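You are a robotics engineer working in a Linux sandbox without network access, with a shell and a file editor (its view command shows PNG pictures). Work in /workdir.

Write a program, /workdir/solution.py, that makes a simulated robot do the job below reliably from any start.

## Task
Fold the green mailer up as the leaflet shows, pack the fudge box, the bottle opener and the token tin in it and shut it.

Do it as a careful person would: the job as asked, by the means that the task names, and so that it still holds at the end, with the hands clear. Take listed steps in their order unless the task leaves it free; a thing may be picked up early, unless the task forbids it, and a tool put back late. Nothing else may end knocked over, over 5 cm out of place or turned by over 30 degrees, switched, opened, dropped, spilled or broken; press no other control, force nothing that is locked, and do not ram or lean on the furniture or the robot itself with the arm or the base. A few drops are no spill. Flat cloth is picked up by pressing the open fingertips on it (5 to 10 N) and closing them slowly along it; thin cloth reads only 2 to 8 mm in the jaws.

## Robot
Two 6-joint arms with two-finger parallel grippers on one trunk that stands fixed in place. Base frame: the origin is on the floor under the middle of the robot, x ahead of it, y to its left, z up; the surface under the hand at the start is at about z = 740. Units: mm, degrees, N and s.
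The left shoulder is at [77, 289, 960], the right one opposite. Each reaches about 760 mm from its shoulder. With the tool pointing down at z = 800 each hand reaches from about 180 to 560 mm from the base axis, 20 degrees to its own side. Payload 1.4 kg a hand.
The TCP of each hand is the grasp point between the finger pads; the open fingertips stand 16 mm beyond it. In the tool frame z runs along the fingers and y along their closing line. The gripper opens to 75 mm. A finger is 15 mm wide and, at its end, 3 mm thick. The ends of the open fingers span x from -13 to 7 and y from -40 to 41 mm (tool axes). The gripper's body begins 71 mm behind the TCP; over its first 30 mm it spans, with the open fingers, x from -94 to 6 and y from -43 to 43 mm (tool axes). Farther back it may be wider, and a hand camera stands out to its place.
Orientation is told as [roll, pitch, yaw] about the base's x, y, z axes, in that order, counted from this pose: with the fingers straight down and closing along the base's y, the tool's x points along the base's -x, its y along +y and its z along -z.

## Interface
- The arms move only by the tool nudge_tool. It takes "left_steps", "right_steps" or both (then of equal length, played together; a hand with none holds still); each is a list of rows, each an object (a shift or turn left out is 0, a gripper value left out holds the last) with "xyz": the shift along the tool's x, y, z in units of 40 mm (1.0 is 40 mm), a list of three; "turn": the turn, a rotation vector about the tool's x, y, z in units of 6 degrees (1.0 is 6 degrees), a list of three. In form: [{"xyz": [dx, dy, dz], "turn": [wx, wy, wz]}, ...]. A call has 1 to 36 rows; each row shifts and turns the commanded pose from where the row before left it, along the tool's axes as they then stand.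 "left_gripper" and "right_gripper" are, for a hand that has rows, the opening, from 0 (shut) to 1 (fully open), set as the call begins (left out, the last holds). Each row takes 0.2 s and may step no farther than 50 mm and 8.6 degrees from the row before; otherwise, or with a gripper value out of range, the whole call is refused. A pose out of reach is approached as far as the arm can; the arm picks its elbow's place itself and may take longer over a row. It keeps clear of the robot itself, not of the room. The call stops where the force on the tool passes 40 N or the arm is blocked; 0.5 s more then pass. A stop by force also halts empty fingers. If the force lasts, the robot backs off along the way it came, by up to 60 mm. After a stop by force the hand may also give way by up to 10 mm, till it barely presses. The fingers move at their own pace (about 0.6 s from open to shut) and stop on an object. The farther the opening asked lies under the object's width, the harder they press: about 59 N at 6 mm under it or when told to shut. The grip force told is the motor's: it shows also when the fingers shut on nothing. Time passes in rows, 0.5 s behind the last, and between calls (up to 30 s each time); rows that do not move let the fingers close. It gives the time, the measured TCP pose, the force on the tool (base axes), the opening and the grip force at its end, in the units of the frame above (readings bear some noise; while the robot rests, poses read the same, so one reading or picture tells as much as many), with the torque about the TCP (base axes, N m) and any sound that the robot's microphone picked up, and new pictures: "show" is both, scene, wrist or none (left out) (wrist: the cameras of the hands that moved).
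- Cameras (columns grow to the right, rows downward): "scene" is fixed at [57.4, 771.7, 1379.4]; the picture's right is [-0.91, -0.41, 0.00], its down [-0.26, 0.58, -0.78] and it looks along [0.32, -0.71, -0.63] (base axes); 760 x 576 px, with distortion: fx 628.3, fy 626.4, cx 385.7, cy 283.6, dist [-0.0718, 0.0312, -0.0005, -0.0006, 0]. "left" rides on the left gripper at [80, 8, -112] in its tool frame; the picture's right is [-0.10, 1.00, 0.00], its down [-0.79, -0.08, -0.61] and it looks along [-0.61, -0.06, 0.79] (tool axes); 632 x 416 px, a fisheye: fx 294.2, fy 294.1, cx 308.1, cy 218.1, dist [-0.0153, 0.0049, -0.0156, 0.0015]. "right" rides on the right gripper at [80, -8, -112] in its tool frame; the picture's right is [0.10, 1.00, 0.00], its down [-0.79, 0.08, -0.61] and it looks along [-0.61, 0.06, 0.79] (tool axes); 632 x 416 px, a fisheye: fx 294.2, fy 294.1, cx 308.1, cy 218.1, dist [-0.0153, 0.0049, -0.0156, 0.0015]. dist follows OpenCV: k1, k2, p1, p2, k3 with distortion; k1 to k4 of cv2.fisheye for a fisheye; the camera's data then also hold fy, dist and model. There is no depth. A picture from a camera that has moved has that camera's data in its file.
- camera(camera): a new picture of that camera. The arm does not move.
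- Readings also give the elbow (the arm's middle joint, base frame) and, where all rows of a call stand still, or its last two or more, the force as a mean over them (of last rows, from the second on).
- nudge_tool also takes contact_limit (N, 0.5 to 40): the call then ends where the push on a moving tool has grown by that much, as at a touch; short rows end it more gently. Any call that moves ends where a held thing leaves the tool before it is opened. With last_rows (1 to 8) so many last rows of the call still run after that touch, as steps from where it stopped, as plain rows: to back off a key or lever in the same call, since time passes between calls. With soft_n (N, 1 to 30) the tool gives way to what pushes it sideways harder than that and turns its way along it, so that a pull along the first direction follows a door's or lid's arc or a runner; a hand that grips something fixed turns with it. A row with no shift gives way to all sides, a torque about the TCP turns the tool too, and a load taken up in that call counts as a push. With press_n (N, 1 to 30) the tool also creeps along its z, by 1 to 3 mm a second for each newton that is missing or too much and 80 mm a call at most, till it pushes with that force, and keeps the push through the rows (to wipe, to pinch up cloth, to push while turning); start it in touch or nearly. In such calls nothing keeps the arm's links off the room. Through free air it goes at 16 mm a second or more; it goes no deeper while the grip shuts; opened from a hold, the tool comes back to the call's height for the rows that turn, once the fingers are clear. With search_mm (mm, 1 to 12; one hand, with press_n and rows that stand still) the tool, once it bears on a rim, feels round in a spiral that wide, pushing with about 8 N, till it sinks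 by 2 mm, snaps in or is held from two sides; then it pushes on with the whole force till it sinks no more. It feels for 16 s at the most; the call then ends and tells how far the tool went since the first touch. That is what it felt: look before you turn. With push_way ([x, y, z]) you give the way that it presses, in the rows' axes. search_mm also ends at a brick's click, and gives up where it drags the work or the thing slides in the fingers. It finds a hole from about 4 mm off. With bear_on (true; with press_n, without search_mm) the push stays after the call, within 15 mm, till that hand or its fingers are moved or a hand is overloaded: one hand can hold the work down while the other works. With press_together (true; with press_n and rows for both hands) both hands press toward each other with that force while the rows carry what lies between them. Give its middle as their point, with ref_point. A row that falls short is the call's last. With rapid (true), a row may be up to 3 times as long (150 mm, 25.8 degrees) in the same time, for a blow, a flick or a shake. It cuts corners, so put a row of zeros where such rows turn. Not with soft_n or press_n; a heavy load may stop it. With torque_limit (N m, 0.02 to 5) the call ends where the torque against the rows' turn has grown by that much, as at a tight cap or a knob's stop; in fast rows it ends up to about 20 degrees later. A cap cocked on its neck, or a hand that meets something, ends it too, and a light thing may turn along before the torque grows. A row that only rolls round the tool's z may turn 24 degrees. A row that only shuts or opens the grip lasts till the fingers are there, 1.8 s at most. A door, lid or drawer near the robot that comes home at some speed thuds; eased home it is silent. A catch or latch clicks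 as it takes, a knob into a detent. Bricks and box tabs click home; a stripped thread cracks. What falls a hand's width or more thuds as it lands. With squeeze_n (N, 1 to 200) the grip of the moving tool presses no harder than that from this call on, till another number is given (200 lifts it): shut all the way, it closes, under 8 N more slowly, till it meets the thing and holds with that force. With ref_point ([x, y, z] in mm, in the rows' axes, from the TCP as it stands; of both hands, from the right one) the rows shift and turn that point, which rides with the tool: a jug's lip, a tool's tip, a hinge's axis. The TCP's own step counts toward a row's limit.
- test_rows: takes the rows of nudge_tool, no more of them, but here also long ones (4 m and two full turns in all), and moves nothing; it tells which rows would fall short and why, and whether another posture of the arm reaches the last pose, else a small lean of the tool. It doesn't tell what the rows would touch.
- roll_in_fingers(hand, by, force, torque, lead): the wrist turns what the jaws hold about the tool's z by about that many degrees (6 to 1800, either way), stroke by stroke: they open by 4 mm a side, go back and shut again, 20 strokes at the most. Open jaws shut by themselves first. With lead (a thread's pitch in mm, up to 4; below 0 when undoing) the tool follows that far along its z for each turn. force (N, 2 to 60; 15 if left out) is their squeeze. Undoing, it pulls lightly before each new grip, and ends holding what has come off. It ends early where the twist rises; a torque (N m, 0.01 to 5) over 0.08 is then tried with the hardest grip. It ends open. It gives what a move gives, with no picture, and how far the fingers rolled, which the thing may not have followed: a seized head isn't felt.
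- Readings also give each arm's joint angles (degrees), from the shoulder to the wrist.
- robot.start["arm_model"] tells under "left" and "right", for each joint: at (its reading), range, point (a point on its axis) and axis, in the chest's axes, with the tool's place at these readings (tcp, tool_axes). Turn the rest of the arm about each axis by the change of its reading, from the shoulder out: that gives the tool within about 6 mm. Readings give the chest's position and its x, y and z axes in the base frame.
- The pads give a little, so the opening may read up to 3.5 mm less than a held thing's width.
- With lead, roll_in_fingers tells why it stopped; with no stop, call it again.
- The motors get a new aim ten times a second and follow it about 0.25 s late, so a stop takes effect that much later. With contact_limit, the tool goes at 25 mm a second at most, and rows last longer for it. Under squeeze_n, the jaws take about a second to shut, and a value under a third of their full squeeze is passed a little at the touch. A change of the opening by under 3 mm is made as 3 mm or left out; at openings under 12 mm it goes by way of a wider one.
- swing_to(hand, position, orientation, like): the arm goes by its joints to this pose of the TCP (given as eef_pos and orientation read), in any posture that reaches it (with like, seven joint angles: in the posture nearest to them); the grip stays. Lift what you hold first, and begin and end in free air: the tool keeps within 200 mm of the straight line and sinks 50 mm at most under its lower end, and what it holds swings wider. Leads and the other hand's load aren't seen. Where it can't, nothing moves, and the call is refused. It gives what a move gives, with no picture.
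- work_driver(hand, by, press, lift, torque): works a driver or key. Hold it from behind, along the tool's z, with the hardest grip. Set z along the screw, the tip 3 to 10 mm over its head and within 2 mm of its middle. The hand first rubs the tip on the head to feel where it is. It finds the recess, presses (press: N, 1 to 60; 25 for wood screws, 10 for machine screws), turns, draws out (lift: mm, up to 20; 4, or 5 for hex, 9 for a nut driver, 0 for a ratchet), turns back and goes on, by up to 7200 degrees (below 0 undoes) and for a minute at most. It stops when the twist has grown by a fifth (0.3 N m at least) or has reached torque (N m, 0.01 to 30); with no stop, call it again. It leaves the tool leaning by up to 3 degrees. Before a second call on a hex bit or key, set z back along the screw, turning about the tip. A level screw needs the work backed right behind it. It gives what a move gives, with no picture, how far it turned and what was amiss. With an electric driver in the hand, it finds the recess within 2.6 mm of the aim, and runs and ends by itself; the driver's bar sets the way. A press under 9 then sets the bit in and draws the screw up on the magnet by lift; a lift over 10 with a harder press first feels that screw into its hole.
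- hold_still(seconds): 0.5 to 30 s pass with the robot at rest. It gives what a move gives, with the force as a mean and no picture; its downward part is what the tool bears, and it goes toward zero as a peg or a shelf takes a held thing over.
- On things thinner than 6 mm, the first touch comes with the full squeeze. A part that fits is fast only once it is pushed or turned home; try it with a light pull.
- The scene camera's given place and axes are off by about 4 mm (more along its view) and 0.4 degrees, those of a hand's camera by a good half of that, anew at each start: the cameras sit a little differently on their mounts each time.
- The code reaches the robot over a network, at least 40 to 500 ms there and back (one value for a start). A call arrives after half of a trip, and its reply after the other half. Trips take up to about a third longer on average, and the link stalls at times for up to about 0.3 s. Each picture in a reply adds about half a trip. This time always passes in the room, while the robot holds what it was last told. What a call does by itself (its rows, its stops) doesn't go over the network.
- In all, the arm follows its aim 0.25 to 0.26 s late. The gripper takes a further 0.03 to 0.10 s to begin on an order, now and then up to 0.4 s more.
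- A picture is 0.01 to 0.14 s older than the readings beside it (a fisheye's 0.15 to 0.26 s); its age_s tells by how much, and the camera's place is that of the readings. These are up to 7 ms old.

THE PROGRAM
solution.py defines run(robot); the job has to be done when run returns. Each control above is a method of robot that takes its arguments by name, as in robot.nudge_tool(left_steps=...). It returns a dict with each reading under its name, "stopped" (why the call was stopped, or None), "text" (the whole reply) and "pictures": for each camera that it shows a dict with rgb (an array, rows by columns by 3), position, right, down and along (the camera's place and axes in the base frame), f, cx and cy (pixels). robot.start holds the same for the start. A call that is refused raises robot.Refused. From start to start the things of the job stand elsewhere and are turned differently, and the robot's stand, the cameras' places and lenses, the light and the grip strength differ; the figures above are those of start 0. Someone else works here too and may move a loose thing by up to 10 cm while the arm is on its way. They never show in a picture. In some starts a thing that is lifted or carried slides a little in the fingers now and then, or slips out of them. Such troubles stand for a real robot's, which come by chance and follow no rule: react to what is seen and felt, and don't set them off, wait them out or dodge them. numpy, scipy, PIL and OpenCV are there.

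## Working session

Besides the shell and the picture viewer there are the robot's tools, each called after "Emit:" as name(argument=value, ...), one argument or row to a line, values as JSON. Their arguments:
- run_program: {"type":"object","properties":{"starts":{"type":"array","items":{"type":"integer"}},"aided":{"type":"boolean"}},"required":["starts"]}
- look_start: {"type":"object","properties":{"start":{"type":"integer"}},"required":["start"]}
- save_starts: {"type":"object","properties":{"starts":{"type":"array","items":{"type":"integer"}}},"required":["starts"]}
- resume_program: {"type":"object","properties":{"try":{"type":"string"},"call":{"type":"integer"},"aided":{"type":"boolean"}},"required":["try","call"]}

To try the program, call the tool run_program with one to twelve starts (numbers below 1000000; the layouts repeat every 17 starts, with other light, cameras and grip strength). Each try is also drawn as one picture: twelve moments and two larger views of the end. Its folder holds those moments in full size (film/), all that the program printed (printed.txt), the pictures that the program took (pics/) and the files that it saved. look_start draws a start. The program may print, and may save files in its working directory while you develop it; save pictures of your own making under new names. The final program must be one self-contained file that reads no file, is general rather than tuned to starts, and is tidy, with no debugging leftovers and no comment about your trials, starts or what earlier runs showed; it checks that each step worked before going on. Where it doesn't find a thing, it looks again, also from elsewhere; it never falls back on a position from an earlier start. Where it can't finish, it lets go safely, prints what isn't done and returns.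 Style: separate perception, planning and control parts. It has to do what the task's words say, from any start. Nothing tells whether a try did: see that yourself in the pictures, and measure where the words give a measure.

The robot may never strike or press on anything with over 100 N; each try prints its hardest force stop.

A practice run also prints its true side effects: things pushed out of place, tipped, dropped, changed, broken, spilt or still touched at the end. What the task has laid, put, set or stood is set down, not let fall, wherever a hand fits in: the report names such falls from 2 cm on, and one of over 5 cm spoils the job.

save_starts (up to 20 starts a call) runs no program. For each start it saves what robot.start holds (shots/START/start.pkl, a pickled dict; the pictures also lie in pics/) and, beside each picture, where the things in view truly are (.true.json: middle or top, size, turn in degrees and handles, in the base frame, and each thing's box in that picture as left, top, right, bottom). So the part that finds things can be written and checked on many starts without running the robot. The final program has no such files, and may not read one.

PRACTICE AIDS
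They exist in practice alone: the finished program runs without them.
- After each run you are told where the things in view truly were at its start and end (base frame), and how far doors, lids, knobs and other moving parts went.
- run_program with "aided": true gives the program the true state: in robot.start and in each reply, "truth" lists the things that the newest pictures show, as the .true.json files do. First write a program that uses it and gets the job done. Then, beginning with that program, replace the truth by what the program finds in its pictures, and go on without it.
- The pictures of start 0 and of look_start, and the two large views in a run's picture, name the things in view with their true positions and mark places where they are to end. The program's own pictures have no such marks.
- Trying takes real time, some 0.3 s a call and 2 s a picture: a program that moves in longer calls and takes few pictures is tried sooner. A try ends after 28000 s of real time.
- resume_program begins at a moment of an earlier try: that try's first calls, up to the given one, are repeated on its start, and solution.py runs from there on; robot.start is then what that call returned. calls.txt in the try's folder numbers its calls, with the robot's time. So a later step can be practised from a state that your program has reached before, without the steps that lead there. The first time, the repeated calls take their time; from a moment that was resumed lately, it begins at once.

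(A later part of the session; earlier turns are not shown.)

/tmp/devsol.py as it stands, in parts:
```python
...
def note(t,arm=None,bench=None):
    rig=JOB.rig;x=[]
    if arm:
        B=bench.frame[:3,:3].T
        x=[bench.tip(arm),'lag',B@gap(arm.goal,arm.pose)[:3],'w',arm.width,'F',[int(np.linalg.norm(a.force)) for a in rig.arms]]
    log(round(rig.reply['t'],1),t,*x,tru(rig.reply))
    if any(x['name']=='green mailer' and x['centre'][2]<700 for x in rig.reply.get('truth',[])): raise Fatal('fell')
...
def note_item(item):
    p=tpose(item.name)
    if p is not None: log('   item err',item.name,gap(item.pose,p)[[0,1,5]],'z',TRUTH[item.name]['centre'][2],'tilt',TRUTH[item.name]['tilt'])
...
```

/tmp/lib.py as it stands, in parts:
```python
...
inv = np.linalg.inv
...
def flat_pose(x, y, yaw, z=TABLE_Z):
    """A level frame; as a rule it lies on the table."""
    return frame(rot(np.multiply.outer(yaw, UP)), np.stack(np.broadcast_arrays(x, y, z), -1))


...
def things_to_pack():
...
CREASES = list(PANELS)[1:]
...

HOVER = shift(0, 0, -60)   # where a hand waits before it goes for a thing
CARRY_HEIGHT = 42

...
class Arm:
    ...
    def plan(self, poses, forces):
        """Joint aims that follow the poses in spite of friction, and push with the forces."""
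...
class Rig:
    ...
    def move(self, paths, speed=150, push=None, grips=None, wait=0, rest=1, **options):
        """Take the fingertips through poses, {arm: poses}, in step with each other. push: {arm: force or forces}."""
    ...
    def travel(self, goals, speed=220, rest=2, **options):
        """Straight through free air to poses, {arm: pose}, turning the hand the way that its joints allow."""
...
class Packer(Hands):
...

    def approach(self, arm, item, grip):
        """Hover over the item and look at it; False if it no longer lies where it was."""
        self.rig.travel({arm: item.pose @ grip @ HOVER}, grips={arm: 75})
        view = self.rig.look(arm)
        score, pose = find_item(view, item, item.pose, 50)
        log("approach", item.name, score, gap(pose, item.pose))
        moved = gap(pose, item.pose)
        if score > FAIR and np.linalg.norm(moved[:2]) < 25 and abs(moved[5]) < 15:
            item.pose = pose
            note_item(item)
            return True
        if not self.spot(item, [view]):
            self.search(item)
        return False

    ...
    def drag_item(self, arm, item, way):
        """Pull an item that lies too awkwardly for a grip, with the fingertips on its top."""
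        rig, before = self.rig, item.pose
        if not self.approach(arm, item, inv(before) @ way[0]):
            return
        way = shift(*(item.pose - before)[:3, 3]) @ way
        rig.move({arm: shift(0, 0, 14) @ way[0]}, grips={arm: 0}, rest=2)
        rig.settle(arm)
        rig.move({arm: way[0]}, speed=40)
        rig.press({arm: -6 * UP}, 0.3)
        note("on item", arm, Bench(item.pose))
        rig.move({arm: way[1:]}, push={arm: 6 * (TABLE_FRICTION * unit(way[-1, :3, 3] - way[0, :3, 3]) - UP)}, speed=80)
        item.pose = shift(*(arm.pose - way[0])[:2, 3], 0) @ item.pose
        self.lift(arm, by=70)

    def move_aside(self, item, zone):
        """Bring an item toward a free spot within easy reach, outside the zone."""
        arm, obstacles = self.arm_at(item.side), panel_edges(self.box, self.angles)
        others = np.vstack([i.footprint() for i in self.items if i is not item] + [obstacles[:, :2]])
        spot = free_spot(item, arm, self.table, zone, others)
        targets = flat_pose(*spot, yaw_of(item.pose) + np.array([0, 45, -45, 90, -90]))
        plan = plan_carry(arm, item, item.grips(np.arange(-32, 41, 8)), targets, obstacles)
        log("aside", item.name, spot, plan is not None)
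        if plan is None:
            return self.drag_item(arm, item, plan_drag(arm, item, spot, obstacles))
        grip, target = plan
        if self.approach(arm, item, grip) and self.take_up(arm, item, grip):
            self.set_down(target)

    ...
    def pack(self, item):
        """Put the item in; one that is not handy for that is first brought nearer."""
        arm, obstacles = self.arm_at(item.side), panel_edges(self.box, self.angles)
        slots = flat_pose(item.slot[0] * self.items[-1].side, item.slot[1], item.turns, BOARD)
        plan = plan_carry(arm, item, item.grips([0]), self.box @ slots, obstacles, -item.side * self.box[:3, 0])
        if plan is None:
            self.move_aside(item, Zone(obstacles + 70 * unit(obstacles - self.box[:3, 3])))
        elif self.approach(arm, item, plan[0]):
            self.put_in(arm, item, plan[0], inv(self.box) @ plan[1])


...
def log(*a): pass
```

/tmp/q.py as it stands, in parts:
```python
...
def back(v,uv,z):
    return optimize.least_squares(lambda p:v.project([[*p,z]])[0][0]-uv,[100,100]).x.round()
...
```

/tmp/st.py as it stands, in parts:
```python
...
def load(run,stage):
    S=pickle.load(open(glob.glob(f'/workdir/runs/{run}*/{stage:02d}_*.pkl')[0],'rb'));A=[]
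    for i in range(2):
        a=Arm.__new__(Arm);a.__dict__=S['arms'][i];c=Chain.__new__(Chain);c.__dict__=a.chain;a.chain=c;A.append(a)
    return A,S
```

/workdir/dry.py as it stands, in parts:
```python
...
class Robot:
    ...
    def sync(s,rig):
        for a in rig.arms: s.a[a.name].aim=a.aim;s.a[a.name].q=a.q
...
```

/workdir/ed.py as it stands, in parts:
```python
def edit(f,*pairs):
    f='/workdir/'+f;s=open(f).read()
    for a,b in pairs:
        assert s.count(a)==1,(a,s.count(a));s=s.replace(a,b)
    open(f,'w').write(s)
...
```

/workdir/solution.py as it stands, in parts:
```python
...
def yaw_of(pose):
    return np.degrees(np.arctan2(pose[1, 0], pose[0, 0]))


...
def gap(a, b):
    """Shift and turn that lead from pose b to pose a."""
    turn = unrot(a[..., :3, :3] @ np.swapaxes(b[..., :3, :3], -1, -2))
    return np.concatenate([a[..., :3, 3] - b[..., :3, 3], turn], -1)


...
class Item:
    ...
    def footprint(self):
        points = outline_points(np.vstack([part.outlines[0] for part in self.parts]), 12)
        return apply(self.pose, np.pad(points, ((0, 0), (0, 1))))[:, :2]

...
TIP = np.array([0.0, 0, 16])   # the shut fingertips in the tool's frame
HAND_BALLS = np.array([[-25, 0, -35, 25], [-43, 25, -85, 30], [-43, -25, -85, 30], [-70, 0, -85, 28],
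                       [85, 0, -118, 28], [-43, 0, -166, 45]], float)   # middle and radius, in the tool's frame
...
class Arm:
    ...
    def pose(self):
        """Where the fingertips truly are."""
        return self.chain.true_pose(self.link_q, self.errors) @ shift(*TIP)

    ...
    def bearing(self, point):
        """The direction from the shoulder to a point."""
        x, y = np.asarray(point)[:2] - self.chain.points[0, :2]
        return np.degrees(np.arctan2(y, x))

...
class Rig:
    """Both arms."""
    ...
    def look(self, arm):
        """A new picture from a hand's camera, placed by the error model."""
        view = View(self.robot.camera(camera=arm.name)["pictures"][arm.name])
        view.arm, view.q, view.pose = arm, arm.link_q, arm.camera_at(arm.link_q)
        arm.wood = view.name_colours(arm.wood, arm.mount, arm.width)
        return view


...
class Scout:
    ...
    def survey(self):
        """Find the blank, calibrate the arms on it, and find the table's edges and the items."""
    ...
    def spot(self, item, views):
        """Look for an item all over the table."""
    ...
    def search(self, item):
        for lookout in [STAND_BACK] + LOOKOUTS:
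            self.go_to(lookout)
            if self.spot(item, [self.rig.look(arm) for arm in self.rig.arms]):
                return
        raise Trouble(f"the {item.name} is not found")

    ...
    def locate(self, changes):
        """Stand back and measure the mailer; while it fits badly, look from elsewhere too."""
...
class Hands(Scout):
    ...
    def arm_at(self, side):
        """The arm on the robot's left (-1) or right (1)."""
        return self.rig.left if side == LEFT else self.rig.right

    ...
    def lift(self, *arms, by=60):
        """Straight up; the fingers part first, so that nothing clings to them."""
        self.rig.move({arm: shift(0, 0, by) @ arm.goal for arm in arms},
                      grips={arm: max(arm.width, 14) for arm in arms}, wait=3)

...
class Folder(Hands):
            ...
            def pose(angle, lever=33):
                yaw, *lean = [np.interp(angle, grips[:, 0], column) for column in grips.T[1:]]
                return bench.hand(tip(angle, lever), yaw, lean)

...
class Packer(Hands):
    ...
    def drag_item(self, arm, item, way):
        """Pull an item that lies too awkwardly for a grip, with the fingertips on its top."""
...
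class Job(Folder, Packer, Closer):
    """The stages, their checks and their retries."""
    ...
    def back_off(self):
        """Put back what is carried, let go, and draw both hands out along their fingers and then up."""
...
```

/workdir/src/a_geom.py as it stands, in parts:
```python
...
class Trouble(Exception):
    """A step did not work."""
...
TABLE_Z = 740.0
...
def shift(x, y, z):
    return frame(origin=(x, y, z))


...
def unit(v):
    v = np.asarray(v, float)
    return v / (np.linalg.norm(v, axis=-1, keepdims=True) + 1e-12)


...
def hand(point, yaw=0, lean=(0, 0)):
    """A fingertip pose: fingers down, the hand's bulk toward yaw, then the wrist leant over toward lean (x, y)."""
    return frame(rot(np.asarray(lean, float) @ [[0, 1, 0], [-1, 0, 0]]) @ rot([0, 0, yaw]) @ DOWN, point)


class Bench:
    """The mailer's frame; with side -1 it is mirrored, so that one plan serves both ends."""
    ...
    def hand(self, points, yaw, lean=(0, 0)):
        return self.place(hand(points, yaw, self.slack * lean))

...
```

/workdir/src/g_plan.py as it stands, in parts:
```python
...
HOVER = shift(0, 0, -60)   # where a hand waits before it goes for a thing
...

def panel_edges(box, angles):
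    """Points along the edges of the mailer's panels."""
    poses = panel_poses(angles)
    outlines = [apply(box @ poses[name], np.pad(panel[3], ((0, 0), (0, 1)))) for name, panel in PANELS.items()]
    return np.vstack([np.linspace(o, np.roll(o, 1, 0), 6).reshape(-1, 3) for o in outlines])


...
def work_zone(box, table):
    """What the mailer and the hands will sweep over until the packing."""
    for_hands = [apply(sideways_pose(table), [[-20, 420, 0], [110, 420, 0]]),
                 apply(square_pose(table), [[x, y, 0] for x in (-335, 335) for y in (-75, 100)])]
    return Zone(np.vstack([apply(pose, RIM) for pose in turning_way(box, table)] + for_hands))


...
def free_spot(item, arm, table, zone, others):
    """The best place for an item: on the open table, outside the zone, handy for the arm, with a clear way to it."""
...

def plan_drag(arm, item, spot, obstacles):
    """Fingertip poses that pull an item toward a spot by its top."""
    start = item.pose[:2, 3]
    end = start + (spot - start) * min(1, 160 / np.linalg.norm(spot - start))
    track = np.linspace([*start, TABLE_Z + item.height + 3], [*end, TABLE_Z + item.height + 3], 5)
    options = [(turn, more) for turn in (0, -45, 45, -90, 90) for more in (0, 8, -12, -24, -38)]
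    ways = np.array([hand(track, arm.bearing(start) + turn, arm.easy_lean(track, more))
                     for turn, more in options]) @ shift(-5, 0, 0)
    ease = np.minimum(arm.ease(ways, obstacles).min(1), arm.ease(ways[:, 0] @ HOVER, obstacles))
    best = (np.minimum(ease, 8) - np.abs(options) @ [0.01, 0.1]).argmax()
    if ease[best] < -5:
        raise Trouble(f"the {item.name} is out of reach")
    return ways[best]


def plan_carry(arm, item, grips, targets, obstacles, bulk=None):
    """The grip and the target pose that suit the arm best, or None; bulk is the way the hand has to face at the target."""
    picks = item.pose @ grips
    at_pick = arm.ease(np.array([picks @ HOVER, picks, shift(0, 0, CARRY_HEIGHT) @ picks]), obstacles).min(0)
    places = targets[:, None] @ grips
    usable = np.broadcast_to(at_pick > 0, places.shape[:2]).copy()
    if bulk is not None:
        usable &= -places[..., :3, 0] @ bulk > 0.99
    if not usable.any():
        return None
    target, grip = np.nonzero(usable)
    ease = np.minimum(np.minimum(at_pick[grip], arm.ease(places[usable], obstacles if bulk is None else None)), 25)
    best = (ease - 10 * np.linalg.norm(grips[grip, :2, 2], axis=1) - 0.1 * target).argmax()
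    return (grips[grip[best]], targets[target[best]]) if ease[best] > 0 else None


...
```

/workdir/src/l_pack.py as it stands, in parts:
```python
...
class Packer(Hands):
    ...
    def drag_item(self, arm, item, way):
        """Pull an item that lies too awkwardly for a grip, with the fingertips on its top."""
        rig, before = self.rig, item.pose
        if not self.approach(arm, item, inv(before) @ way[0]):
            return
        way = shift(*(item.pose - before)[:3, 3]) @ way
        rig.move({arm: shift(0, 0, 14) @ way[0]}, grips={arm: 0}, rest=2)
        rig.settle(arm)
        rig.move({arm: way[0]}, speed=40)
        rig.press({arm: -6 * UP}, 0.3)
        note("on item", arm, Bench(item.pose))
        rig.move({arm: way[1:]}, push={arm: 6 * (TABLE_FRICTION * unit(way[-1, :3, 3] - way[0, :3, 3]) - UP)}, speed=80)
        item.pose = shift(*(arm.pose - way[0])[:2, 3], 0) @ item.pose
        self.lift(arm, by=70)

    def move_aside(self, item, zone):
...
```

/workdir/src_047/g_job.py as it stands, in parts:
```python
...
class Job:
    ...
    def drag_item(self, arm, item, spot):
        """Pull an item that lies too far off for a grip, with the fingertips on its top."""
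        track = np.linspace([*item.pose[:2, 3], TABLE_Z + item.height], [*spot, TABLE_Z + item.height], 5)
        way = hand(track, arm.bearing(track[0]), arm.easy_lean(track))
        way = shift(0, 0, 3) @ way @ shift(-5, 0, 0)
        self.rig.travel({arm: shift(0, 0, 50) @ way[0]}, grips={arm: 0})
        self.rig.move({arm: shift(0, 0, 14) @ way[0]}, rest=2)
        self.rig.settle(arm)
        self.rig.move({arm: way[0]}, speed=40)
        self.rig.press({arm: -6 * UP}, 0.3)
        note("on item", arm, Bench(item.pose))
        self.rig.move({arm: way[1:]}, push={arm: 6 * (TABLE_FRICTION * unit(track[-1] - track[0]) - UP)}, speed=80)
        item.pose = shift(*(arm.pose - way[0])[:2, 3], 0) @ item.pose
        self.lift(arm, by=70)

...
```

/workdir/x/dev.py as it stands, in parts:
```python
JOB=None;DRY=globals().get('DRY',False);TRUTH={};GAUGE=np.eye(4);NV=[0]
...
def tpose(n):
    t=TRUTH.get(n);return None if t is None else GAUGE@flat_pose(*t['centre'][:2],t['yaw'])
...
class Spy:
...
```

```bash
cd /workdir && cp -r src src_058 && cp solution.py solution_058.py && cat ed.py && python3 - <<'E'
from ed import edit
s=open('src/g_plan.py').read()
a=s.index('def plan_drag');b=s.index('def plan_carry')
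s=s[:a]+'''def plan_drag(arm, item, spot, obstacles):
    """Fingertip poses that draw an item toward a spot: from behind it where the hand gets there, else by its top."""
    middle = item.pose[:2, 3]
    onward, homeward = unit(spot - middle), unit(arm.chain.points[0, :2] - middle)
    end = middle + onward * min(160, np.linalg.norm(spot - middle))
    behind = ((middle - item.footprint()) @ onward).max()
    options = [(turn, lean) for turn in (0, -45, 45, -90, 90) for lean in range(-40, 61, 5)]
    for first, last, height, least in ((behind + 28, behind, 1, 5), (0, 0, item.height, -5)):
        track = np.linspace([*middle - first * onward, TABLE_Z + height], [*end - last * onward, TABLE_Z + height], 5)
        ways = np.array([hand(track, arm.bearing(middle) + turn, lean * homeward) for turn, lean in options])
        ways = shift(0, 0, 10 * np.abs(ways[..., 2, 0])) @ ways @ shift(3, 0, 0)   # the tips' lower corner is what touches
        ease = np.minimum.reduce([arm.ease(ways, obstacles).min(1), arm.ease(ways[:, 0] @ HOVER, obstacles),
                                  headroom(ways[:, 0]) - 5])
        best = (np.minimum(ease, 18) - np.abs(options) @ [0.01, 0.2]).argmax()
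        if ease[best] > least:
            log("drag", first, options[best], ease[best], ways[best, [0, -1], :3, 3])
            return ways[best]
    raise Trouble(f"the {item.name} is out of reach")


'''+s[b:]
s=s.replace('''def panel_edges(''','''def headroom(poses):
    """How far above the table the hand's body stays at these fingertip poses."""
    return (poses[..., 2, :3] @ (HAND_BALLS[1:, :3] - TIP).T - HAND_BALLS[1:, 3]).min(-1) + poses[..., 2, 3] - TABLE_Z


def panel_edges(''')
open('src/g_plan.py','w').write(s)
edit('src/l_pack.py',('"""Pull an item that lies too awkwardly for a grip, with the fingertips on its top."""','"""Draw an item that lies too awkwardly for a grip along the table, and see where it got to."""'),
('''        item.pose = shift(*(arm.pose - way[0])[:2, 3], 0) @ item.pose
        self.lift(arm, by=70)
''','''        note("dragged", arm, Bench(item.pose))
        self.lift(arm, by=90)
        if not self.spot(item, [rig.look(arm)]):
            self.search(item)
        note_item(item)
'''))
E
grep -n "def shift" -A8 src/a_geom.py; grep -n "def find_item" -A45 src/f_see.py
```

```text
def edit(f,*pairs):
    f='/workdir/'+f;s=open(f).read()
    for a,b in pairs:
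        assert s.count(a)==1,(a,s.count(a));s=s.replace(a,b)
    open(f,'w').write(s)
def cut(f,a,b,new=''):
    f='/workdir/'+f;s=open(f).read();i=s.index(a);j=s.index(b,i) if b else len(s);open(f,'w').write(s[:i]+new+s[j:])
51:def shift(x, y, z):
52-    return frame(origin=(x, y, z))
53-
54-
55-def turn_about(point, vector):
56-    r = rot(vector)
57-    return frame(r, point - r @ np.asarray(point, float))
58-
59-
35:def find_item(view, item, plane, reach):
36-    """The score and the pose of an item that lies on this plane, within reach of its origin."""
37-    if np.max(reach) > 15:
38-        yaws = [0] if item.round else np.arange(-84, 276 if len(item.parts) > 1 else 96, 12)
39-        plane = best_match(view, item.parts, plane, reach, 4 if np.max(reach) > 60 else 2, yaws)[1]
40-    return best_match(view, item.parts, plane, 12, 1, [0] if item.round else np.arange(-10, 11, 2))
41-
42-
43-class Table:
44-    """The open part of the table top: from its near edge to the leaflet's foot, and from its right to its left edge."""
45-
46-    def __init__(self, views):
47-        xs, ys = np.arange(60, 1000, 8), np.arange(-720, 721, 8)
48-        colours = np.array([view.colours_at(flat_pose(xs[:, None], ys, 0)[..., :3, 3]) for view in views])
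49-        votes = np.sign((colours == WOOD).sum(0) - (colours == GREY).sum(0)) + 0.02 * (colours == GREEN).any(0) - 0.01
50-        ahead = votes.cumsum(0)
51-        self.near = np.median(xs[ahead[xs < 500].argmin(0)][np.abs(ys) < 450]) + 4
52-        self.far = np.percentile(xs[xs > 500][ahead[xs > 500].argmax(0)][np.abs(ys) < 180], 25)
53-        across = votes[(xs > self.near + 30) & (xs < 520)].cumsum(1)
54-        self.right, self.left = np.median(ys[across.argmin(1)]), np.median(ys[across.argmax(1)])
55-
56-    def room(self, points):
57-        """How far points lie inside the open part."""
58-        x, y = np.moveaxis(points[..., :2], -1, 0)
59-        return np.minimum.reduce([x - self.near, self.far - x, y - self.right, self.left - y])
60-
61-
62-def rim_edges(view, camera, reach):
63-    """Where green gives way to the table near each rim point of the flat blank; camera is in the blank's frame."""
64-    uv, seen = view.project(RIM, camera)
65-    tangent = unit(view.project(RIM + np.cross(RIM_NORMALS, UP), camera)[0] - uv)
66-    normal = tangent[:, ::-1] * [1, -1]
67-    normal *= np.sign(((view.project(RIM + RIM_NORMALS, camera)[0] - uv) * normal).sum(1))[:, None]
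68-    steps = np.arange(-reach - 4, reach + 4.1, 0.5)
69-    across = uv[:, None] + steps[:, None] * normal[:, None]
70-    green = sample(cv2.GaussianBlur(view.rgb[..., 1] - view.rgb[..., 0], (0, 0), 0.7), across)
71-    colours = sample(view.colours, across, cv2.INTER_NEAREST)
72-    drop = green[:, 6:-10] - green[:, 10:-6]
73-    i, k = np.arange(len(RIM)), np.clip(drop.argmax(1), 1, drop.shape[1] - 2)
74-    a, b, c = drop[i, k - 1], drop[i, k], drop[i, k + 1]
75-    offset = steps[k + 8] + 0.5 * np.clip(0.5 * (a - c) / (a - 2 * b + c - 1e-6), -1, 1)
76-    return uv + offset[:, None] * normal, normal, seen & (colours[i, k + 2] == GREEN) & (colours[i, k + 15] == WOOD)
77-
78-
79-def fit_camera_to_blank(view, camera):
80-    """The camera's pose in the flat blank's frame, from a guess of it; None if too little of the rim fits."""
```

```bash
cd /workdir && python3 - <<'E'
from ed import edit
edit('src/g_plan.py',('''        ways = shift(0, 0, 10 * np.abs(ways[..., 2, 0])) @ ways @ shift(3, 0, 0)   # the tips' lower corner is what touches
        ease = np.minimum.reduce([arm.ease(ways, obstacles).min(1), arm.ease(ways[:, 0] @ HOVER, obstacles),
''','''        ways = ways @ shift(3, 0, 0)
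        ways[..., 2, 3] += 10 * np.abs(ways[..., 2, 0])   # it is the tips' lower corner that touches
        ease = np.minimum.reduce([arm.ease(ways, obstacles).min(1), arm.ease(ABOVE @ ways[:, 0], obstacles),
'''),
('''HOVER = shift(0, 0, -60)   # where a hand waits before it goes for a thing
''','''HOVER = shift(0, 0, -60)   # in the tool's frame: where a hand waits before it grips a thing
ABOVE = shift(0, 0, 70)    # in the room: where it waits before it drags one
'''))
edit('src/l_pack.py',('''    def approach(self, arm, item, grip):
        """Hover over the item and look at it; False if it no longer lies where it was."""
        self.rig.travel({arm: item.pose @ grip @ HOVER}, grips={arm: 75})
''','''    def approach(self, arm, item, hover, opening=75):
        """Hover over the item and look at it; False if it no longer lies where it was."""
        self.rig.travel({arm: hover}, grips={arm: opening})
'''),
('self.approach(arm, item, inv(before) @ way[0])','self.approach(arm, item, ABOVE @ way[0], 0)'),
('rig.move({arm: shift(0, 0, 14) @ way[0]}, grips={arm: 0}, rest=2)','rig.move({arm: shift(0, 0, 14) @ way[0]}, rest=2)'),
('if self.approach(arm, item, grip) and','if self.approach(arm, item, item.pose @ grip @ HOVER) and'),
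('elif self.approach(arm, item, plan[0]):','elif self.approach(arm, item, item.pose @ plan[0] @ HOVER):'))
E
./mk -16 0 99 free nodry; cat > /tmp/t2.py <<'E'
import pickle,numpy as np,sys,time
exec(open('/tmp/lib.py').read())
def log(*a): print('   ',*[np.round(x).tolist() if isinstance(x,np.ndarray) else x for x in a])
S=pickle.load(open('/workdir/shots/7/start.pkl','rb'));a=Arm('right',S)
it=things_to_pack()
ang=dict.fromkeys(CREASES,0.0);obs=panel_edges(flat_pose(410,200,0),ang)
for i,p,spot in ((1,(704,-279,90),(422,-252)),(1,(760,-279,90),(422,-252)),(1,(790,-200,60),(422,-252)),(1,(620,-100,110),(458,-252)),(1,(560,-350,90),(458,-252)),(2,(206,-227,0),(338,-228)),(2,(180,-300,0),(338,-228)),(2,(236,-382,0),(470,-384)),(2,(150,-300,0),(338,-228)),(0,(230,-330,10),(400,-350)),(2,(720,-100,0),(450,-250))):
    it[i].pose=flat_pose(*p);t=time.time();print(it[i].name,p)
    try: plan_drag(a,it[i],np.array(spot,float),obs+[0,300,0])
    except Trouble as e: print('   ',e)
    print('    t',round(time.time()-t,2))
E
python3 /tmp/t2.py
```

```text
bottle opener (704, -279, 90)
    drag 45.37797618530301 (-90, 40) 25.58170753616892 [[749.0, -280.0, 741.0], [562.0, -262.0, 741.0]]
    t 0.42
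bottle opener (760, -279, 90)
    drag 0 (-90, 45) 25.29703639775593 [[760.0, -276.0, 757.0], [600.0, -263.0, 757.0]]
    t 0.83
bottle opener (790, -200, 60)
    drag 0 (-90, 55) 19.452418964231015 [[790.0, -197.0, 757.0], [631.0, -219.0, 757.0]]
    t 0.83
bottle opener (620, -100, 110)
    drag 66.06077447388155 (-90, 30) 20.46337333419097 [[667.0, -52.0, 741.0], [530.0, -181.0, 741.0]]
    t 0.41
bottle opener (560, -350, 90)
    drag 76.14434389271935 (-90, 15) 20.57962155669165 [[615.0, -400.0, 741.0], [493.0, -282.0, 741.0]]
    t 0.41
token tin (206, -227, 0)
    drag 0 (0, -25) 15.744842630886708 [[204.0, -228.0, 762.0], [336.0, -229.0, 762.0]]
    t 0.84
token tin (180, -300, 0)
    drag 0 (0, -30) 11.364781985263477 [[177.0, -300.0, 764.0], [323.0, -234.0, 764.0]]
    t 0.84
token tin (236, -382, 0)
    drag 0 (-45, -10) 23.524486281466082 [[235.0, -379.0, 759.0], [395.0, -381.0, 759.0]]
    t 0.85
token tin (150, -300, 0)
    the token tin is out of reach
    t 0.89
fudge box (230, -330, 10)
    drag 0 (-45, -15) 18.94514365490646 [[228.0, -328.0, 759.0], [387.0, -346.0, 759.0]]
    t 0.82
token tin (720, -100, 0)
    drag 0 (-90, 40) 23.911757382936248 [[719.0, -97.0, 757.0], [579.0, -175.0, 757.0]]
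    t 0.84
```

```bash
cd /workdir && python3 - <<'E'
from ed import edit
edit('src/g_plan.py',('''    behind = ((middle - item.footprint()) @ onward).max()
''','''    back, aside = ((middle - item.footprint()) @ [[onward[0], -onward[1]], [onward[1], onward[0]]]).T
    behind = back[np.abs(aside) < 15].max()
'''))
E
./mk -16 0 99 free nodry; python3 /tmp/t2.py | grep -v "    t "
cp x/dev.py x/dev_keep.py
cat > x/dragtest.py <<'E'
_run=run
def run(robot):
    global JOB,GAUGE
    robot=Spy(robot);job=Job(Rig(robot));rig=job.rig;JOB=job
    if DRY: robot.sync(rig)
    job.survey();M=tpose('green mailer')
    if M is not None: GAUGE=job.box@inv(M)
    log('SURVEY',job.box[:2,3],yaw_of(job.box),'gauge',gap(GAUGE,np.eye(4))[[0,1,5]],job.table.__dict__)
    for it in job.items: note_item(it)
    for item in job.items[1:]:
        arm=job.arm_at(item.side);obstacles=panel_edges(job.box,job.angles)
        others=np.vstack([i.footprint() for i in job.items if i is not item]+[obstacles[:,:2]])
        for k in range(2):
            spot=free_spot(item,arm,job.table,work_zone(job.box,job.table),others)
            if np.linalg.norm(spot-item.pose[:2,3])<60: break
            log('== drag',item.name,item.pose[:2,3],yaw_of(item.pose),'to',spot)
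            try: job.drag_item(arm,item,plan_drag(arm,item,spot,obstacles))
            except Trouble as e: log('TROUBLE',e);job.back_off()
            log('== now',item.pose[:2,3],yaw_of(item.pose),TRUTH.get(item.name,{}).get('centre'))
            job.locate({})
E
cat x/dragtest.py >> solution.py
```

```text
bottle opener (704, -279, 90)
    drag 41.12992559521588 (-90, 40) 25.547933101514715 [[745.0, -280.0, 741.0], [558.0, -262.0, 741.0]]
bottle opener (760, -279, 90)
    drag 0 (-90, 45) 25.29703639775593 [[760.0, -276.0, 757.0], [600.0, -263.0, 757.0]]
bottle opener (790, -200, 60)
    drag 0 (-90, 55) 19.452418964231015 [[790.0, -197.0, 757.0], [631.0, -219.0, 757.0]]
bottle opener (620, -100, 110)
    drag 51.89277909516093 (-90, 30) 24.81761534538724 [[657.0, -62.0, 741.0], [520.0, -190.0, 741.0]]
bottle opener (560, -350, 90)
    drag 52.98415731525259 (-90, 10) 18.394740365951932 [[599.0, -384.0, 741.0], [476.0, -266.0, 741.0]]
token tin (206, -227, 0)
    drag 0 (0, -25) 15.744842630886708 [[204.0, -228.0, 762.0], [336.0, -229.0, 762.0]]
token tin (180, -300, 0)
    drag 0 (0, -30) 11.364781985263477 [[177.0, -300.0, 764.0], [323.0, -234.0, 764.0]]
token tin (236, -382, 0)
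    drag 0 (-45, -10) 23.524486281466082 [[235.0, -379.0, 759.0], [395.0, -381.0, 759.0]]
token tin (150, -300, 0)
    the token tin is out of reach
fudge box (230, -330, 10)
    drag 0 (-45, -15) 18.94514365490646 [[228.0, -328.0, 759.0], [387.0, -346.0, 759.0]]
token tin (720, -100, 0)
    drag 0 (-90, 40) 23.911757382936248 [[719.0, -97.0, 757.0], [579.0, -175.0, 757.0]]
```

Emit:
run_program(
  starts=[211,109,118,47],
  aided=true,
)

```text
start 211: the program ran to its end; ended at 157 s after 78 calls; force stops 0; side effects: none; picture: runs/059_start211/film.png
truly, at the start (base frame, mm): green mailer middle [503.0, -48.0, 741.0], turned 42.0 degrees; fudge box middle [526.0, 233.0, 748.0], turned -97.0 degrees; green mailer inside top [501.0, -45.0, 743.0], turned 42.0 degrees; bottle opener middle [704.0, -279.0, 748.0], turned 90.0 degrees; token tin middle [425.0, -353.0, 748.0], turned -107.0 degrees; green mailer left lid wing middle [300.0, 11.0, 741.0], turned to 0.0 degrees (shut 90.0, open 0.0); green mailer tuck flap middle [325.0, 148.0, 741.0], turned to -0.0 degrees (shut 90.0, open 0.0); green mailer lid middle [383.0, 84.0, 741.0], turned to -0.0 degrees (shut 90.0, open 0.0); green mailer left inner wall middle [356.0, -182.0, 741.0], turned to 0.0 degrees (shut 90.0, open 0.0); green mailer left wall top middle [381.0, -159.0, 741.0], turned to 0.0 degrees (shut 90.0, open 0.0); green mailer left back ear middle [354.0, -64.0, 741.0], turned to 0.0 degrees (shut 90.0, open 0.0); green mailer left outer wall middle [407.0, -136.0, 741.0], turned to -0.0 degrees (shut 90.0, open 0.0); green mailer back wall middle [442.0, 19.0, 741.0], turned to -0.0 degrees (shut 90.0, open 0.0); green mailer left front ear middle [473.0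, -196.0, 741.0], turned to -0.0 degrees (shut 90.0, open 0.0); green mailer right lid wing middle [464.0, 159.0, 741.0], turned to 0.0 degrees (shut 90.0, open 0.0); green mailer right back ear middle [533.0, 99.0, 741.0], turned to 0.0 degrees (shut 90.0, open 0.0)
truly, at the end (base frame, mm): green mailer middle [503.0, -48.0, 741.0], turned 42.0 degrees; fudge box middle [526.0, 233.0, 748.0], turned -97.0 degrees; green mailer inside top [501.0, -45.0, 743.0], turned 42.0 degrees; bottle opener middle [430.0, -484.0, 748.0], turned 134.0 degrees; token tin middle [425.0, -353.0, 748.0], turned -107.0 degrees; green mailer left inner wall middle [356.0, -182.0, 741.0], turned to 0.0 degrees (shut 90.0, open 0.0); green mailer left wall top middle [381.0, -159.0, 741.0], turned to 0.0 degrees (shut 90.0, open 0.0); green mailer tuck flap middle [325.0, 148.0, 741.0], turned to -0.0 degrees (shut 90.0, open 0.0); green mailer left outer wall middle [407.0, -136.0, 741.0], turned to -0.0 degrees (shut 90.0, open 0.0); green mailer left front ear middle [473.0, -196.0, 741.0], turned to -0.0 degrees (shut 90.0, open 0.0); green mailer right lid wing middle [464.0, 159.0, 741.0], turned to 0.0 degrees (shut 90.0, open 0.0); green mailer lid middle [383.0, 84.0, 741.0], turned to -0.0 degrees (shut 90.0, open 0.0); green mailer left back ear middle [354.0, -64.0, 741.0], turned to 0.0 degrees (shut 90.0, open 0.0); green mailer right back ear middle [533.0, 99.0, 741.0], turned to 0.0 degrees (shut 90.0, open 0.0); green mailer front wall middle [564.0, -115.0, 741.0], turned to 0.0 degrees (shut 90.0, open 0.0); green mailer back wall middle [442.0, 19.0, 741.0], turned to -0.0 degrees (shut 90.0, open 0.0)
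truly, parts that move: green mailer left lid wing turns from 90 (shut) to 0 (open) degrees: 0 at the start, 0 to 0 on the way, 0 at the end; green mailer tuck flap turns from 90 (shut) to 0 (open) degrees: -0 at the start, -0 to -0 on the way, -0 at the end; green mailer lid turns from 90 (shut) to 0 (open) degrees: -0 at the start, -0 to -0 on the way, -0 at the end; green mailer left inner wall turns from 90 (shut) to 0 (open) degrees: 0 at the start, 0 to 0 on the way, 0 at the end; green mailer left wall top turns from 90 (shut) to 0 (open) degrees: 0 at the start, 0 to 0 on the way, 0 at the end; green mailer left back ear turns from 90 (shut) to 0 (open) degrees: 0 at the start, 0 to 0 on the way, 0 at the end; green mailer left outer wall turns from 90 (shut) to 0 (open) degrees: -0 at the start, -0 to -0 on the way, -0 at the end; green mailer back wall turns from 90 (shut) to 0 (open) degrees: -0 at the start, -0 to -0 on the way, -0 at the end

start 109: the program ran to its end; ended at 151 s after 78 calls; force stops 0; side effects: none; picture: runs/059_start109/film.png
truly, at the start (base frame, mm): green mailer middle [503.0, -48.0, 741.0], turned 42.0 degrees; fudge box middle [526.0, 233.0, 748.0], turned -97.0 degrees; green mailer inside top [501.0, -45.0, 743.0], turned 42.0 degrees; bottle opener middle [704.0, -279.0, 748.0], turned 90.0 degrees; token tin middle [425.0, -353.0, 748.0], turned -107.0 degrees; green mailer left lid wing middle [300.0, 11.0, 741.0], turned to 0.0 degrees (shut 90.0, open 0.0); green mailer left inner wall middle [356.0, -182.0, 741.0], turned to 0.0 degrees (shut 90.0, open 0.0); green mailer tuck flap middle [325.0, 148.0, 741.0], turned to -0.0 degrees (shut 90.0, open 0.0); green mailer left wall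 top middle [381.0, -159.0, 741.0], turned to 0.0 degrees (shut 90.0, open 0.0); green mailer lid middle [383.0, 84.0, 741.0], turned to -0.0 degrees (shut 90.0, open 0.0); green mailer left front ear middle [473.0, -196.0, 741.0], turned to -0.0 degrees (shut 90.0, open 0.0); green mailer left back ear middle [354.0, -64.0, 741.0], turned to 0.0 degrees (shut 90.0, open 0.0); green mailer left outer wall middle [407.0, -136.0, 741.0], turned to -0.0 degrees (shut 90.0, open 0.0); green mailer back wall middle [442.0, 19.0, 741.0], turned to -0.0 degrees (shut 90.0, open 0.0); green mailer right lid wing middle [464.0, 159.0, 741.0], turned to 0.0 degrees (shut 90.0, open 0.0); green mailer front wall middle [564.0, -115.0, 741.0], turned to 0.0 degrees (shut 90.0, open 0.0)
truly, at the end (base frame, mm): green mailer middle [503.0, -48.0, 741.0], turned 42.0 degrees; fudge box middle [526.0, 233.0, 748.0], turned -97.0 degrees; green mailer inside top [501.0, -45.0, 743.0], turned 42.0 degrees; bottle opener middle [428.0, -502.0, 748.0], turned 151.0 degrees; token tin middle [425.0, -353.0, 748.0], turned -107.0 degrees; green mailer left inner wall middle [356.0, -182.0, 741.0], turned to 0.0 degrees (shut 90.0, open 0.0); green mailer left wall top middle [381.0, -159.0, 741.0], turned to 0.0 degrees (shut 90.0, open 0.0); green mailer tuck flap middle [325.0, 148.0, 741.0], turned to -0.0 degrees (shut 90.0, open 0.0); green mailer left outer wall middle [407.0, -136.0, 741.0], turned to -0.0 degrees (shut 90.0, open 0.0); green mailer left front ear middle [473.0, -196.0, 741.0], turned to -0.0 degrees (shut 90.0, open 0.0); green mailer right lid wing middle [464.0, 159.0, 741.0], turned to 0.0 degrees (shut 90.0, open 0.0); green mailer lid middle [383.0, 84.0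, 741.0], turned to -0.0 degrees (shut 90.0, open 0.0); green mailer left back ear middle [354.0, -64.0, 741.0], turned to 0.0 degrees (shut 90.0, open 0.0); green mailer right back ear middle [533.0, 99.0, 741.0], turned to 0.0 degrees (shut 90.0, open 0.0); green mailer back wall middle [442.0, 19.0, 741.0], turned to -0.0 degrees (shut 90.0, open 0.0); green mailer front wall middle [564.0, -115.0, 741.0], turned to 0.0 degrees (shut 90.0, open 0.0)
truly, parts that move: green mailer left lid wing turns from 90 (shut) to 0 (open) degrees: 0 at the start, 0 to 0 on the way, 0 at the end; green mailer left inner wall turns from 90 (shut) to 0 (open) degrees: 0 at the start, 0 to 0 on the way, 0 at the end; green mailer tuck flap turns from 90 (shut) to 0 (open) degrees: -0 at the start, -0 to -0 on the way, -0 at the end; green mailer left wall top turns from 90 (shut) to 0 (open) degrees: 0 at the start, 0 to 0 on the way, 0 at the end; green mailer lid turns from 90 (shut) to 0 (open) degrees: -0 at the start, -0 to -0 on the way, -0 at the end; green mailer left front ear turns from 90 (shut) to 0 (open) degrees: -0 at the start, -0 to -0 on the way, -0 at the end; green mailer left back ear turns from 90 (shut) to 0 (open) degrees: 0 at the start, 0 to 0 on the way, 0 at the end; green mailer left outer wall turns from 90 (shut) to 0 (open) degrees: -0 at the start, -0 to -0 on the way, -0 at the end

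start 118: the program ran to its end; ended at 187 s after 95 calls; force stops 2, the hardest at 40 N; side effects: none; picture: runs/059_start118/film.png
truly, at the start (base frame, mm): green mailer middle [448.0, 8.0, 741.0], turned -94.0 degrees; fudge box middle [599.0, 433.0, 748.0], turned 173.0 degrees; green mailer inside top [452.0, 7.0, 743.0], turned -94.0 degrees; bottle opener middle [699.0, -274.0, 748.0], turned -14.0 degrees; token tin middle [587.0, -212.0, 748.0], turned 62.0 degrees; green mailer left front ear middle [367.0, 134.0, 741.0], turned to -0.0 degrees (shut 90.0, open 0.0); green mailer front wall middle [358.0, 13.0, 741.0], turned to -0.0 degrees (shut 90.0, open 0.0); green mailer left outer wall middle [456.0, 137.0, 741.0], turned to -0.0 degrees (shut 90.0, open 0.0); green mailer left wall top middle [459.0, 172.0, 741.0], turned to 0.0 degrees (shut 90.0, open 0.0); green mailer left inner wall middle [461.0, 206.0, 741.0], turned to 0.0 degrees (shut 90.0, open 0.0); green mailer left back ear middle [545.0, 123.0, 741.0], turned to 0.0 degrees (shut 90.0, open 0.0); green mailer right front ear middle [351.0, -108.0, 741.0], turned to -0.0 degrees (shut 90.0, open 0.0); green mailer back wall middle [538.0, 2.0, 741.0], turned to -0.0 degrees (shut 90.0, open 0.0); green mailer right outer wall middle [440.0, -122.0, 741.0], turned to -0.0 degrees (shut 90.0, open 0.0); green mailer right inner wall middle [435.0, -191.0, 741.0], turned to 0.0 degrees (shut 90.0, open 0.0); green mailer left lid wing middle [635.0, 106.0, 741.0], turned to 0.0 degrees (shut 90.0, open 0.0)
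truly, at the end (base frame, mm): green mailer middle [448.0, 8.0, 741.0], turned -94.0 degrees; fudge box middle [599.0, 433.0, 748.0], turned 173.0 degrees; green mailer inside top [452.0, 7.0, 743.0], turned -94.0 degrees; bottle opener middle [699.0, -274.0, 748.0], turned -14.0 degrees; token tin middle [456.0, -394.0, 748.0], turned -8.0 degrees; green mailer left inner wall middle [461.0, 206.0, 741.0], turned to 0.0 degrees (shut 90.0, open 0.0); green mailer right inner wall middle [435.0, -191.0, 741.0], turned to 0.0 degrees (shut 90.0, open 0.0); green mailer left front ear middle [367.0, 134.0, 741.0], turned to -0.0 degrees (shut 90.0, open 0.0); green mailer left wall top middle [459.0, 172.0, 741.0], turned to 0.0 degrees (shut 90.0, open 0.0); green mailer right wall top middle [437.0, -157.0, 741.0], turned to 0.0 degrees (shut 90.0, open 0.0); green mailer left outer wall middle [456.0, 137.0, 741.0], turned to -0.0 degrees (shut 90.0, open 0.0); green mailer right front ear middle [351.0, -108.0, 741.0], turned to -0.0 degrees (shut 90.0, open 0.0); green mailer right outer wall middle [440.0, -122.0, 741.0], turned to -0.0 degrees (shut 90.0, open 0.0); green mailer right back ear middle [529.0, -119.0, 741.0], turned to 0.0 degrees (shut 90.0, open 0.0); green mailer left back ear middle [545.0, 123.0, 741.0], turned to 0.0 degrees (shut 90.0, open 0.0); green mailer front wall middle [358.0, 13.0, 741.0], turned to -0.0 degrees (shut 90.0, open 0.0)
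truly, parts that move: green mailer left front ear turns from 90 (shut) to 0 (open) degrees: -0 at the start, -0 to -0 on the way, -0 at the end; green mailer front wall turns from 90 (shut) to 0 (open) degrees: -0 at the start, -0 to -0 on the way, -0 at the end; green mailer left outer wall turns from 90 (shut) to 0 (open) degrees: -0 at the start, -0 to -0 on the way, -0 at the end; green mailer left wall top turns from 90 (shut) to 0 (open) degrees: 0 at the start, 0 to 0 on the way, 0 at the end; green mailer left inner wall turns from 90 (shut) to 0 (open) degrees: 0 at the start, 0 to 0 on the way, 0 at the end; green mailer left back ear turns from 90 (shut) to 0 (open) degrees: 0 at the start, 0 to 0 on the way, 0 at the end; green mailer right front ear turns from 90 (shut) to 0 (open) degrees: -0 at the start, -0 to -0 on the way, -0 at the end; green mailer back wall turns from 90 (shut) to 0 (open) degrees: -0 at the start, -0 to -0 on the way, -0 at the end

start 47: the program ran to its end; ended at 187 s after 88 calls; force stops 0; side effects: none; picture: runs/059_start47/film.png
truly, at the start (base frame, mm): green mailer middle [353.0, 192.0, 741.0], turned -72.0 degrees; fudge box middle [340.0, 485.0, 748.0], turned 43.0 degrees; green mailer inside top [357.0, 194.0, 743.0], turned -72.0 degrees; bottle opener middle [323.0, -199.0, 748.0], turned 148.0 degrees; token tin middle [607.0, 9.0, 748.0], turned -68.0 degrees; green mailer right front ear middle [306.0, 49.0, 741.0], turned to -0.0 degrees (shut 90.0, open 0.0); green mailer right inner wall middle [415.0, 3.0, 741.0], turned to 0.0 degrees (shut 90.0, open 0.0); green mailer right wall top middle [404.0, 36.0, 741.0], turned to 0.0 degrees (shut 90.0, open 0.0); green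 mailer right outer wall middle [393.0, 69.0, 741.0], turned to -0.0 degrees (shut 90.0, open 0.0); green mailer left outer wall middle [313.0, 316.0, 741.0], turned to -0.0 degrees (shut 90.0, open 0.0); green mailer left front ear middle [231.0, 280.0, 741.0], turned to -0.0 degrees (shut 90.0, open 0.0); green mailer left wall top middle [302.0, 349.0, 741.0], turned to 0.0 degrees (shut 90.0, open 0.0); green mailer front wall middle [267.0, 164.0, 741.0], turned to 0.0 degrees (shut 90.0, open 0.0); green mailer left inner wall middle [291.0, 382.0, 741.0], turned to 0.0 degrees (shut 90.0, open 0.0); green mailer left back ear middle [400.0, 335.0, 741.0], turned to 0.0 degrees (shut 90.0, open 0.0); green mailer back wall middle [439.0, 220.0, 741.0], turned to -0.0 degrees (shut 90.0, open 0.0)
truly, at the end (base frame, mm): green mailer middle [353.0, 192.0, 741.0], turned -72.0 degrees; fudge box middle [340.0, 485.0, 748.0], turned 43.0 degrees; green mailer inside top [357.0, 194.0, 743.0], turned -72.0 degrees; bottle opener middle [340.0, -366.0, 748.0], turned -156.0 degrees; token tin middle [459.0, -289.0, 748.0], turned -146.0 degrees; green mailer back wall middle [439.0, 220.0, 741.0], turned to -0.0 degrees (shut 90.0, open 0.0); green mailer left outer wall middle [313.0, 316.0, 741.0], turned to -0.0 degrees (shut 90.0, open 0.0); green mailer left back ear middle [400.0, 335.0, 741.0], turned to 0.0 degrees (shut 90.0, open 0.0); green mailer front wall middle [267.0, 164.0, 741.0], turned to 0.0 degrees (shut 90.0, open 0.0); green mailer left wall top middle [302.0, 349.0, 741.0], turned to 0.0 degrees (shut 90.0, open 0.0); green mailer lid middle [524.0, 248.0, 741.0], turned to -0.0 degrees (shut 90.0, open 0.0); green mailer left front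 ear middle [231.0, 280.0, 741.0], turned to -0.0 degrees (shut 90.0, open 0.0); green mailer right outer wall middle [393.0, 69.0, 741.0], turned to -0.0 degrees (shut 90.0, open 0.0); green mailer right back ear middle [475.0, 105.0, 741.0], turned to 0.0 degrees (shut 90.0, open 0.0); green mailer left lid wing middle [490.0, 353.0, 741.0], turned to 0.0 degrees (shut 90.0, open 0.0); green mailer left inner wall middle [291.0, 382.0, 741.0], turned to 0.0 degrees (shut 90.0, open 0.0)
truly, parts that move: green mailer right front ear turns from 90 (shut) to 0 (open) degrees: -0 at the start, -0 to -0 on the way, -0 at the end; green mailer right inner wall turns from 90 (shut) to 0 (open) degrees: 0 at the start, 0 to 0 on the way, 0 at the end; green mailer right wall top turns from 90 (shut) to 0 (open) degrees: 0 at the start, 0 to 0 on the way, 0 at the end; green mailer right outer wall turns from 90 (shut) to 0 (open) degrees: -0 at the start, -0 to -0 on the way, -0 at the end; green mailer left outer wall turns from 90 (shut) to 0 (open) degrees: -0 at the start, -0 to -0 on the way, -0 at the end; green mailer left front ear turns from 90 (shut) to 0 (open) degrees: -0 at the start, -0 to -0 on the way, -0 at the end; green mailer left wall top turns from 90 (shut) to 0 (open) degrees: 0 at the start, 0 to 0 on the way, 0 at the end; green mailer front wall turns from 90 (shut) to 0 (open) degrees: 0 at the start, 0 to 0 on the way, 0 at the end
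```

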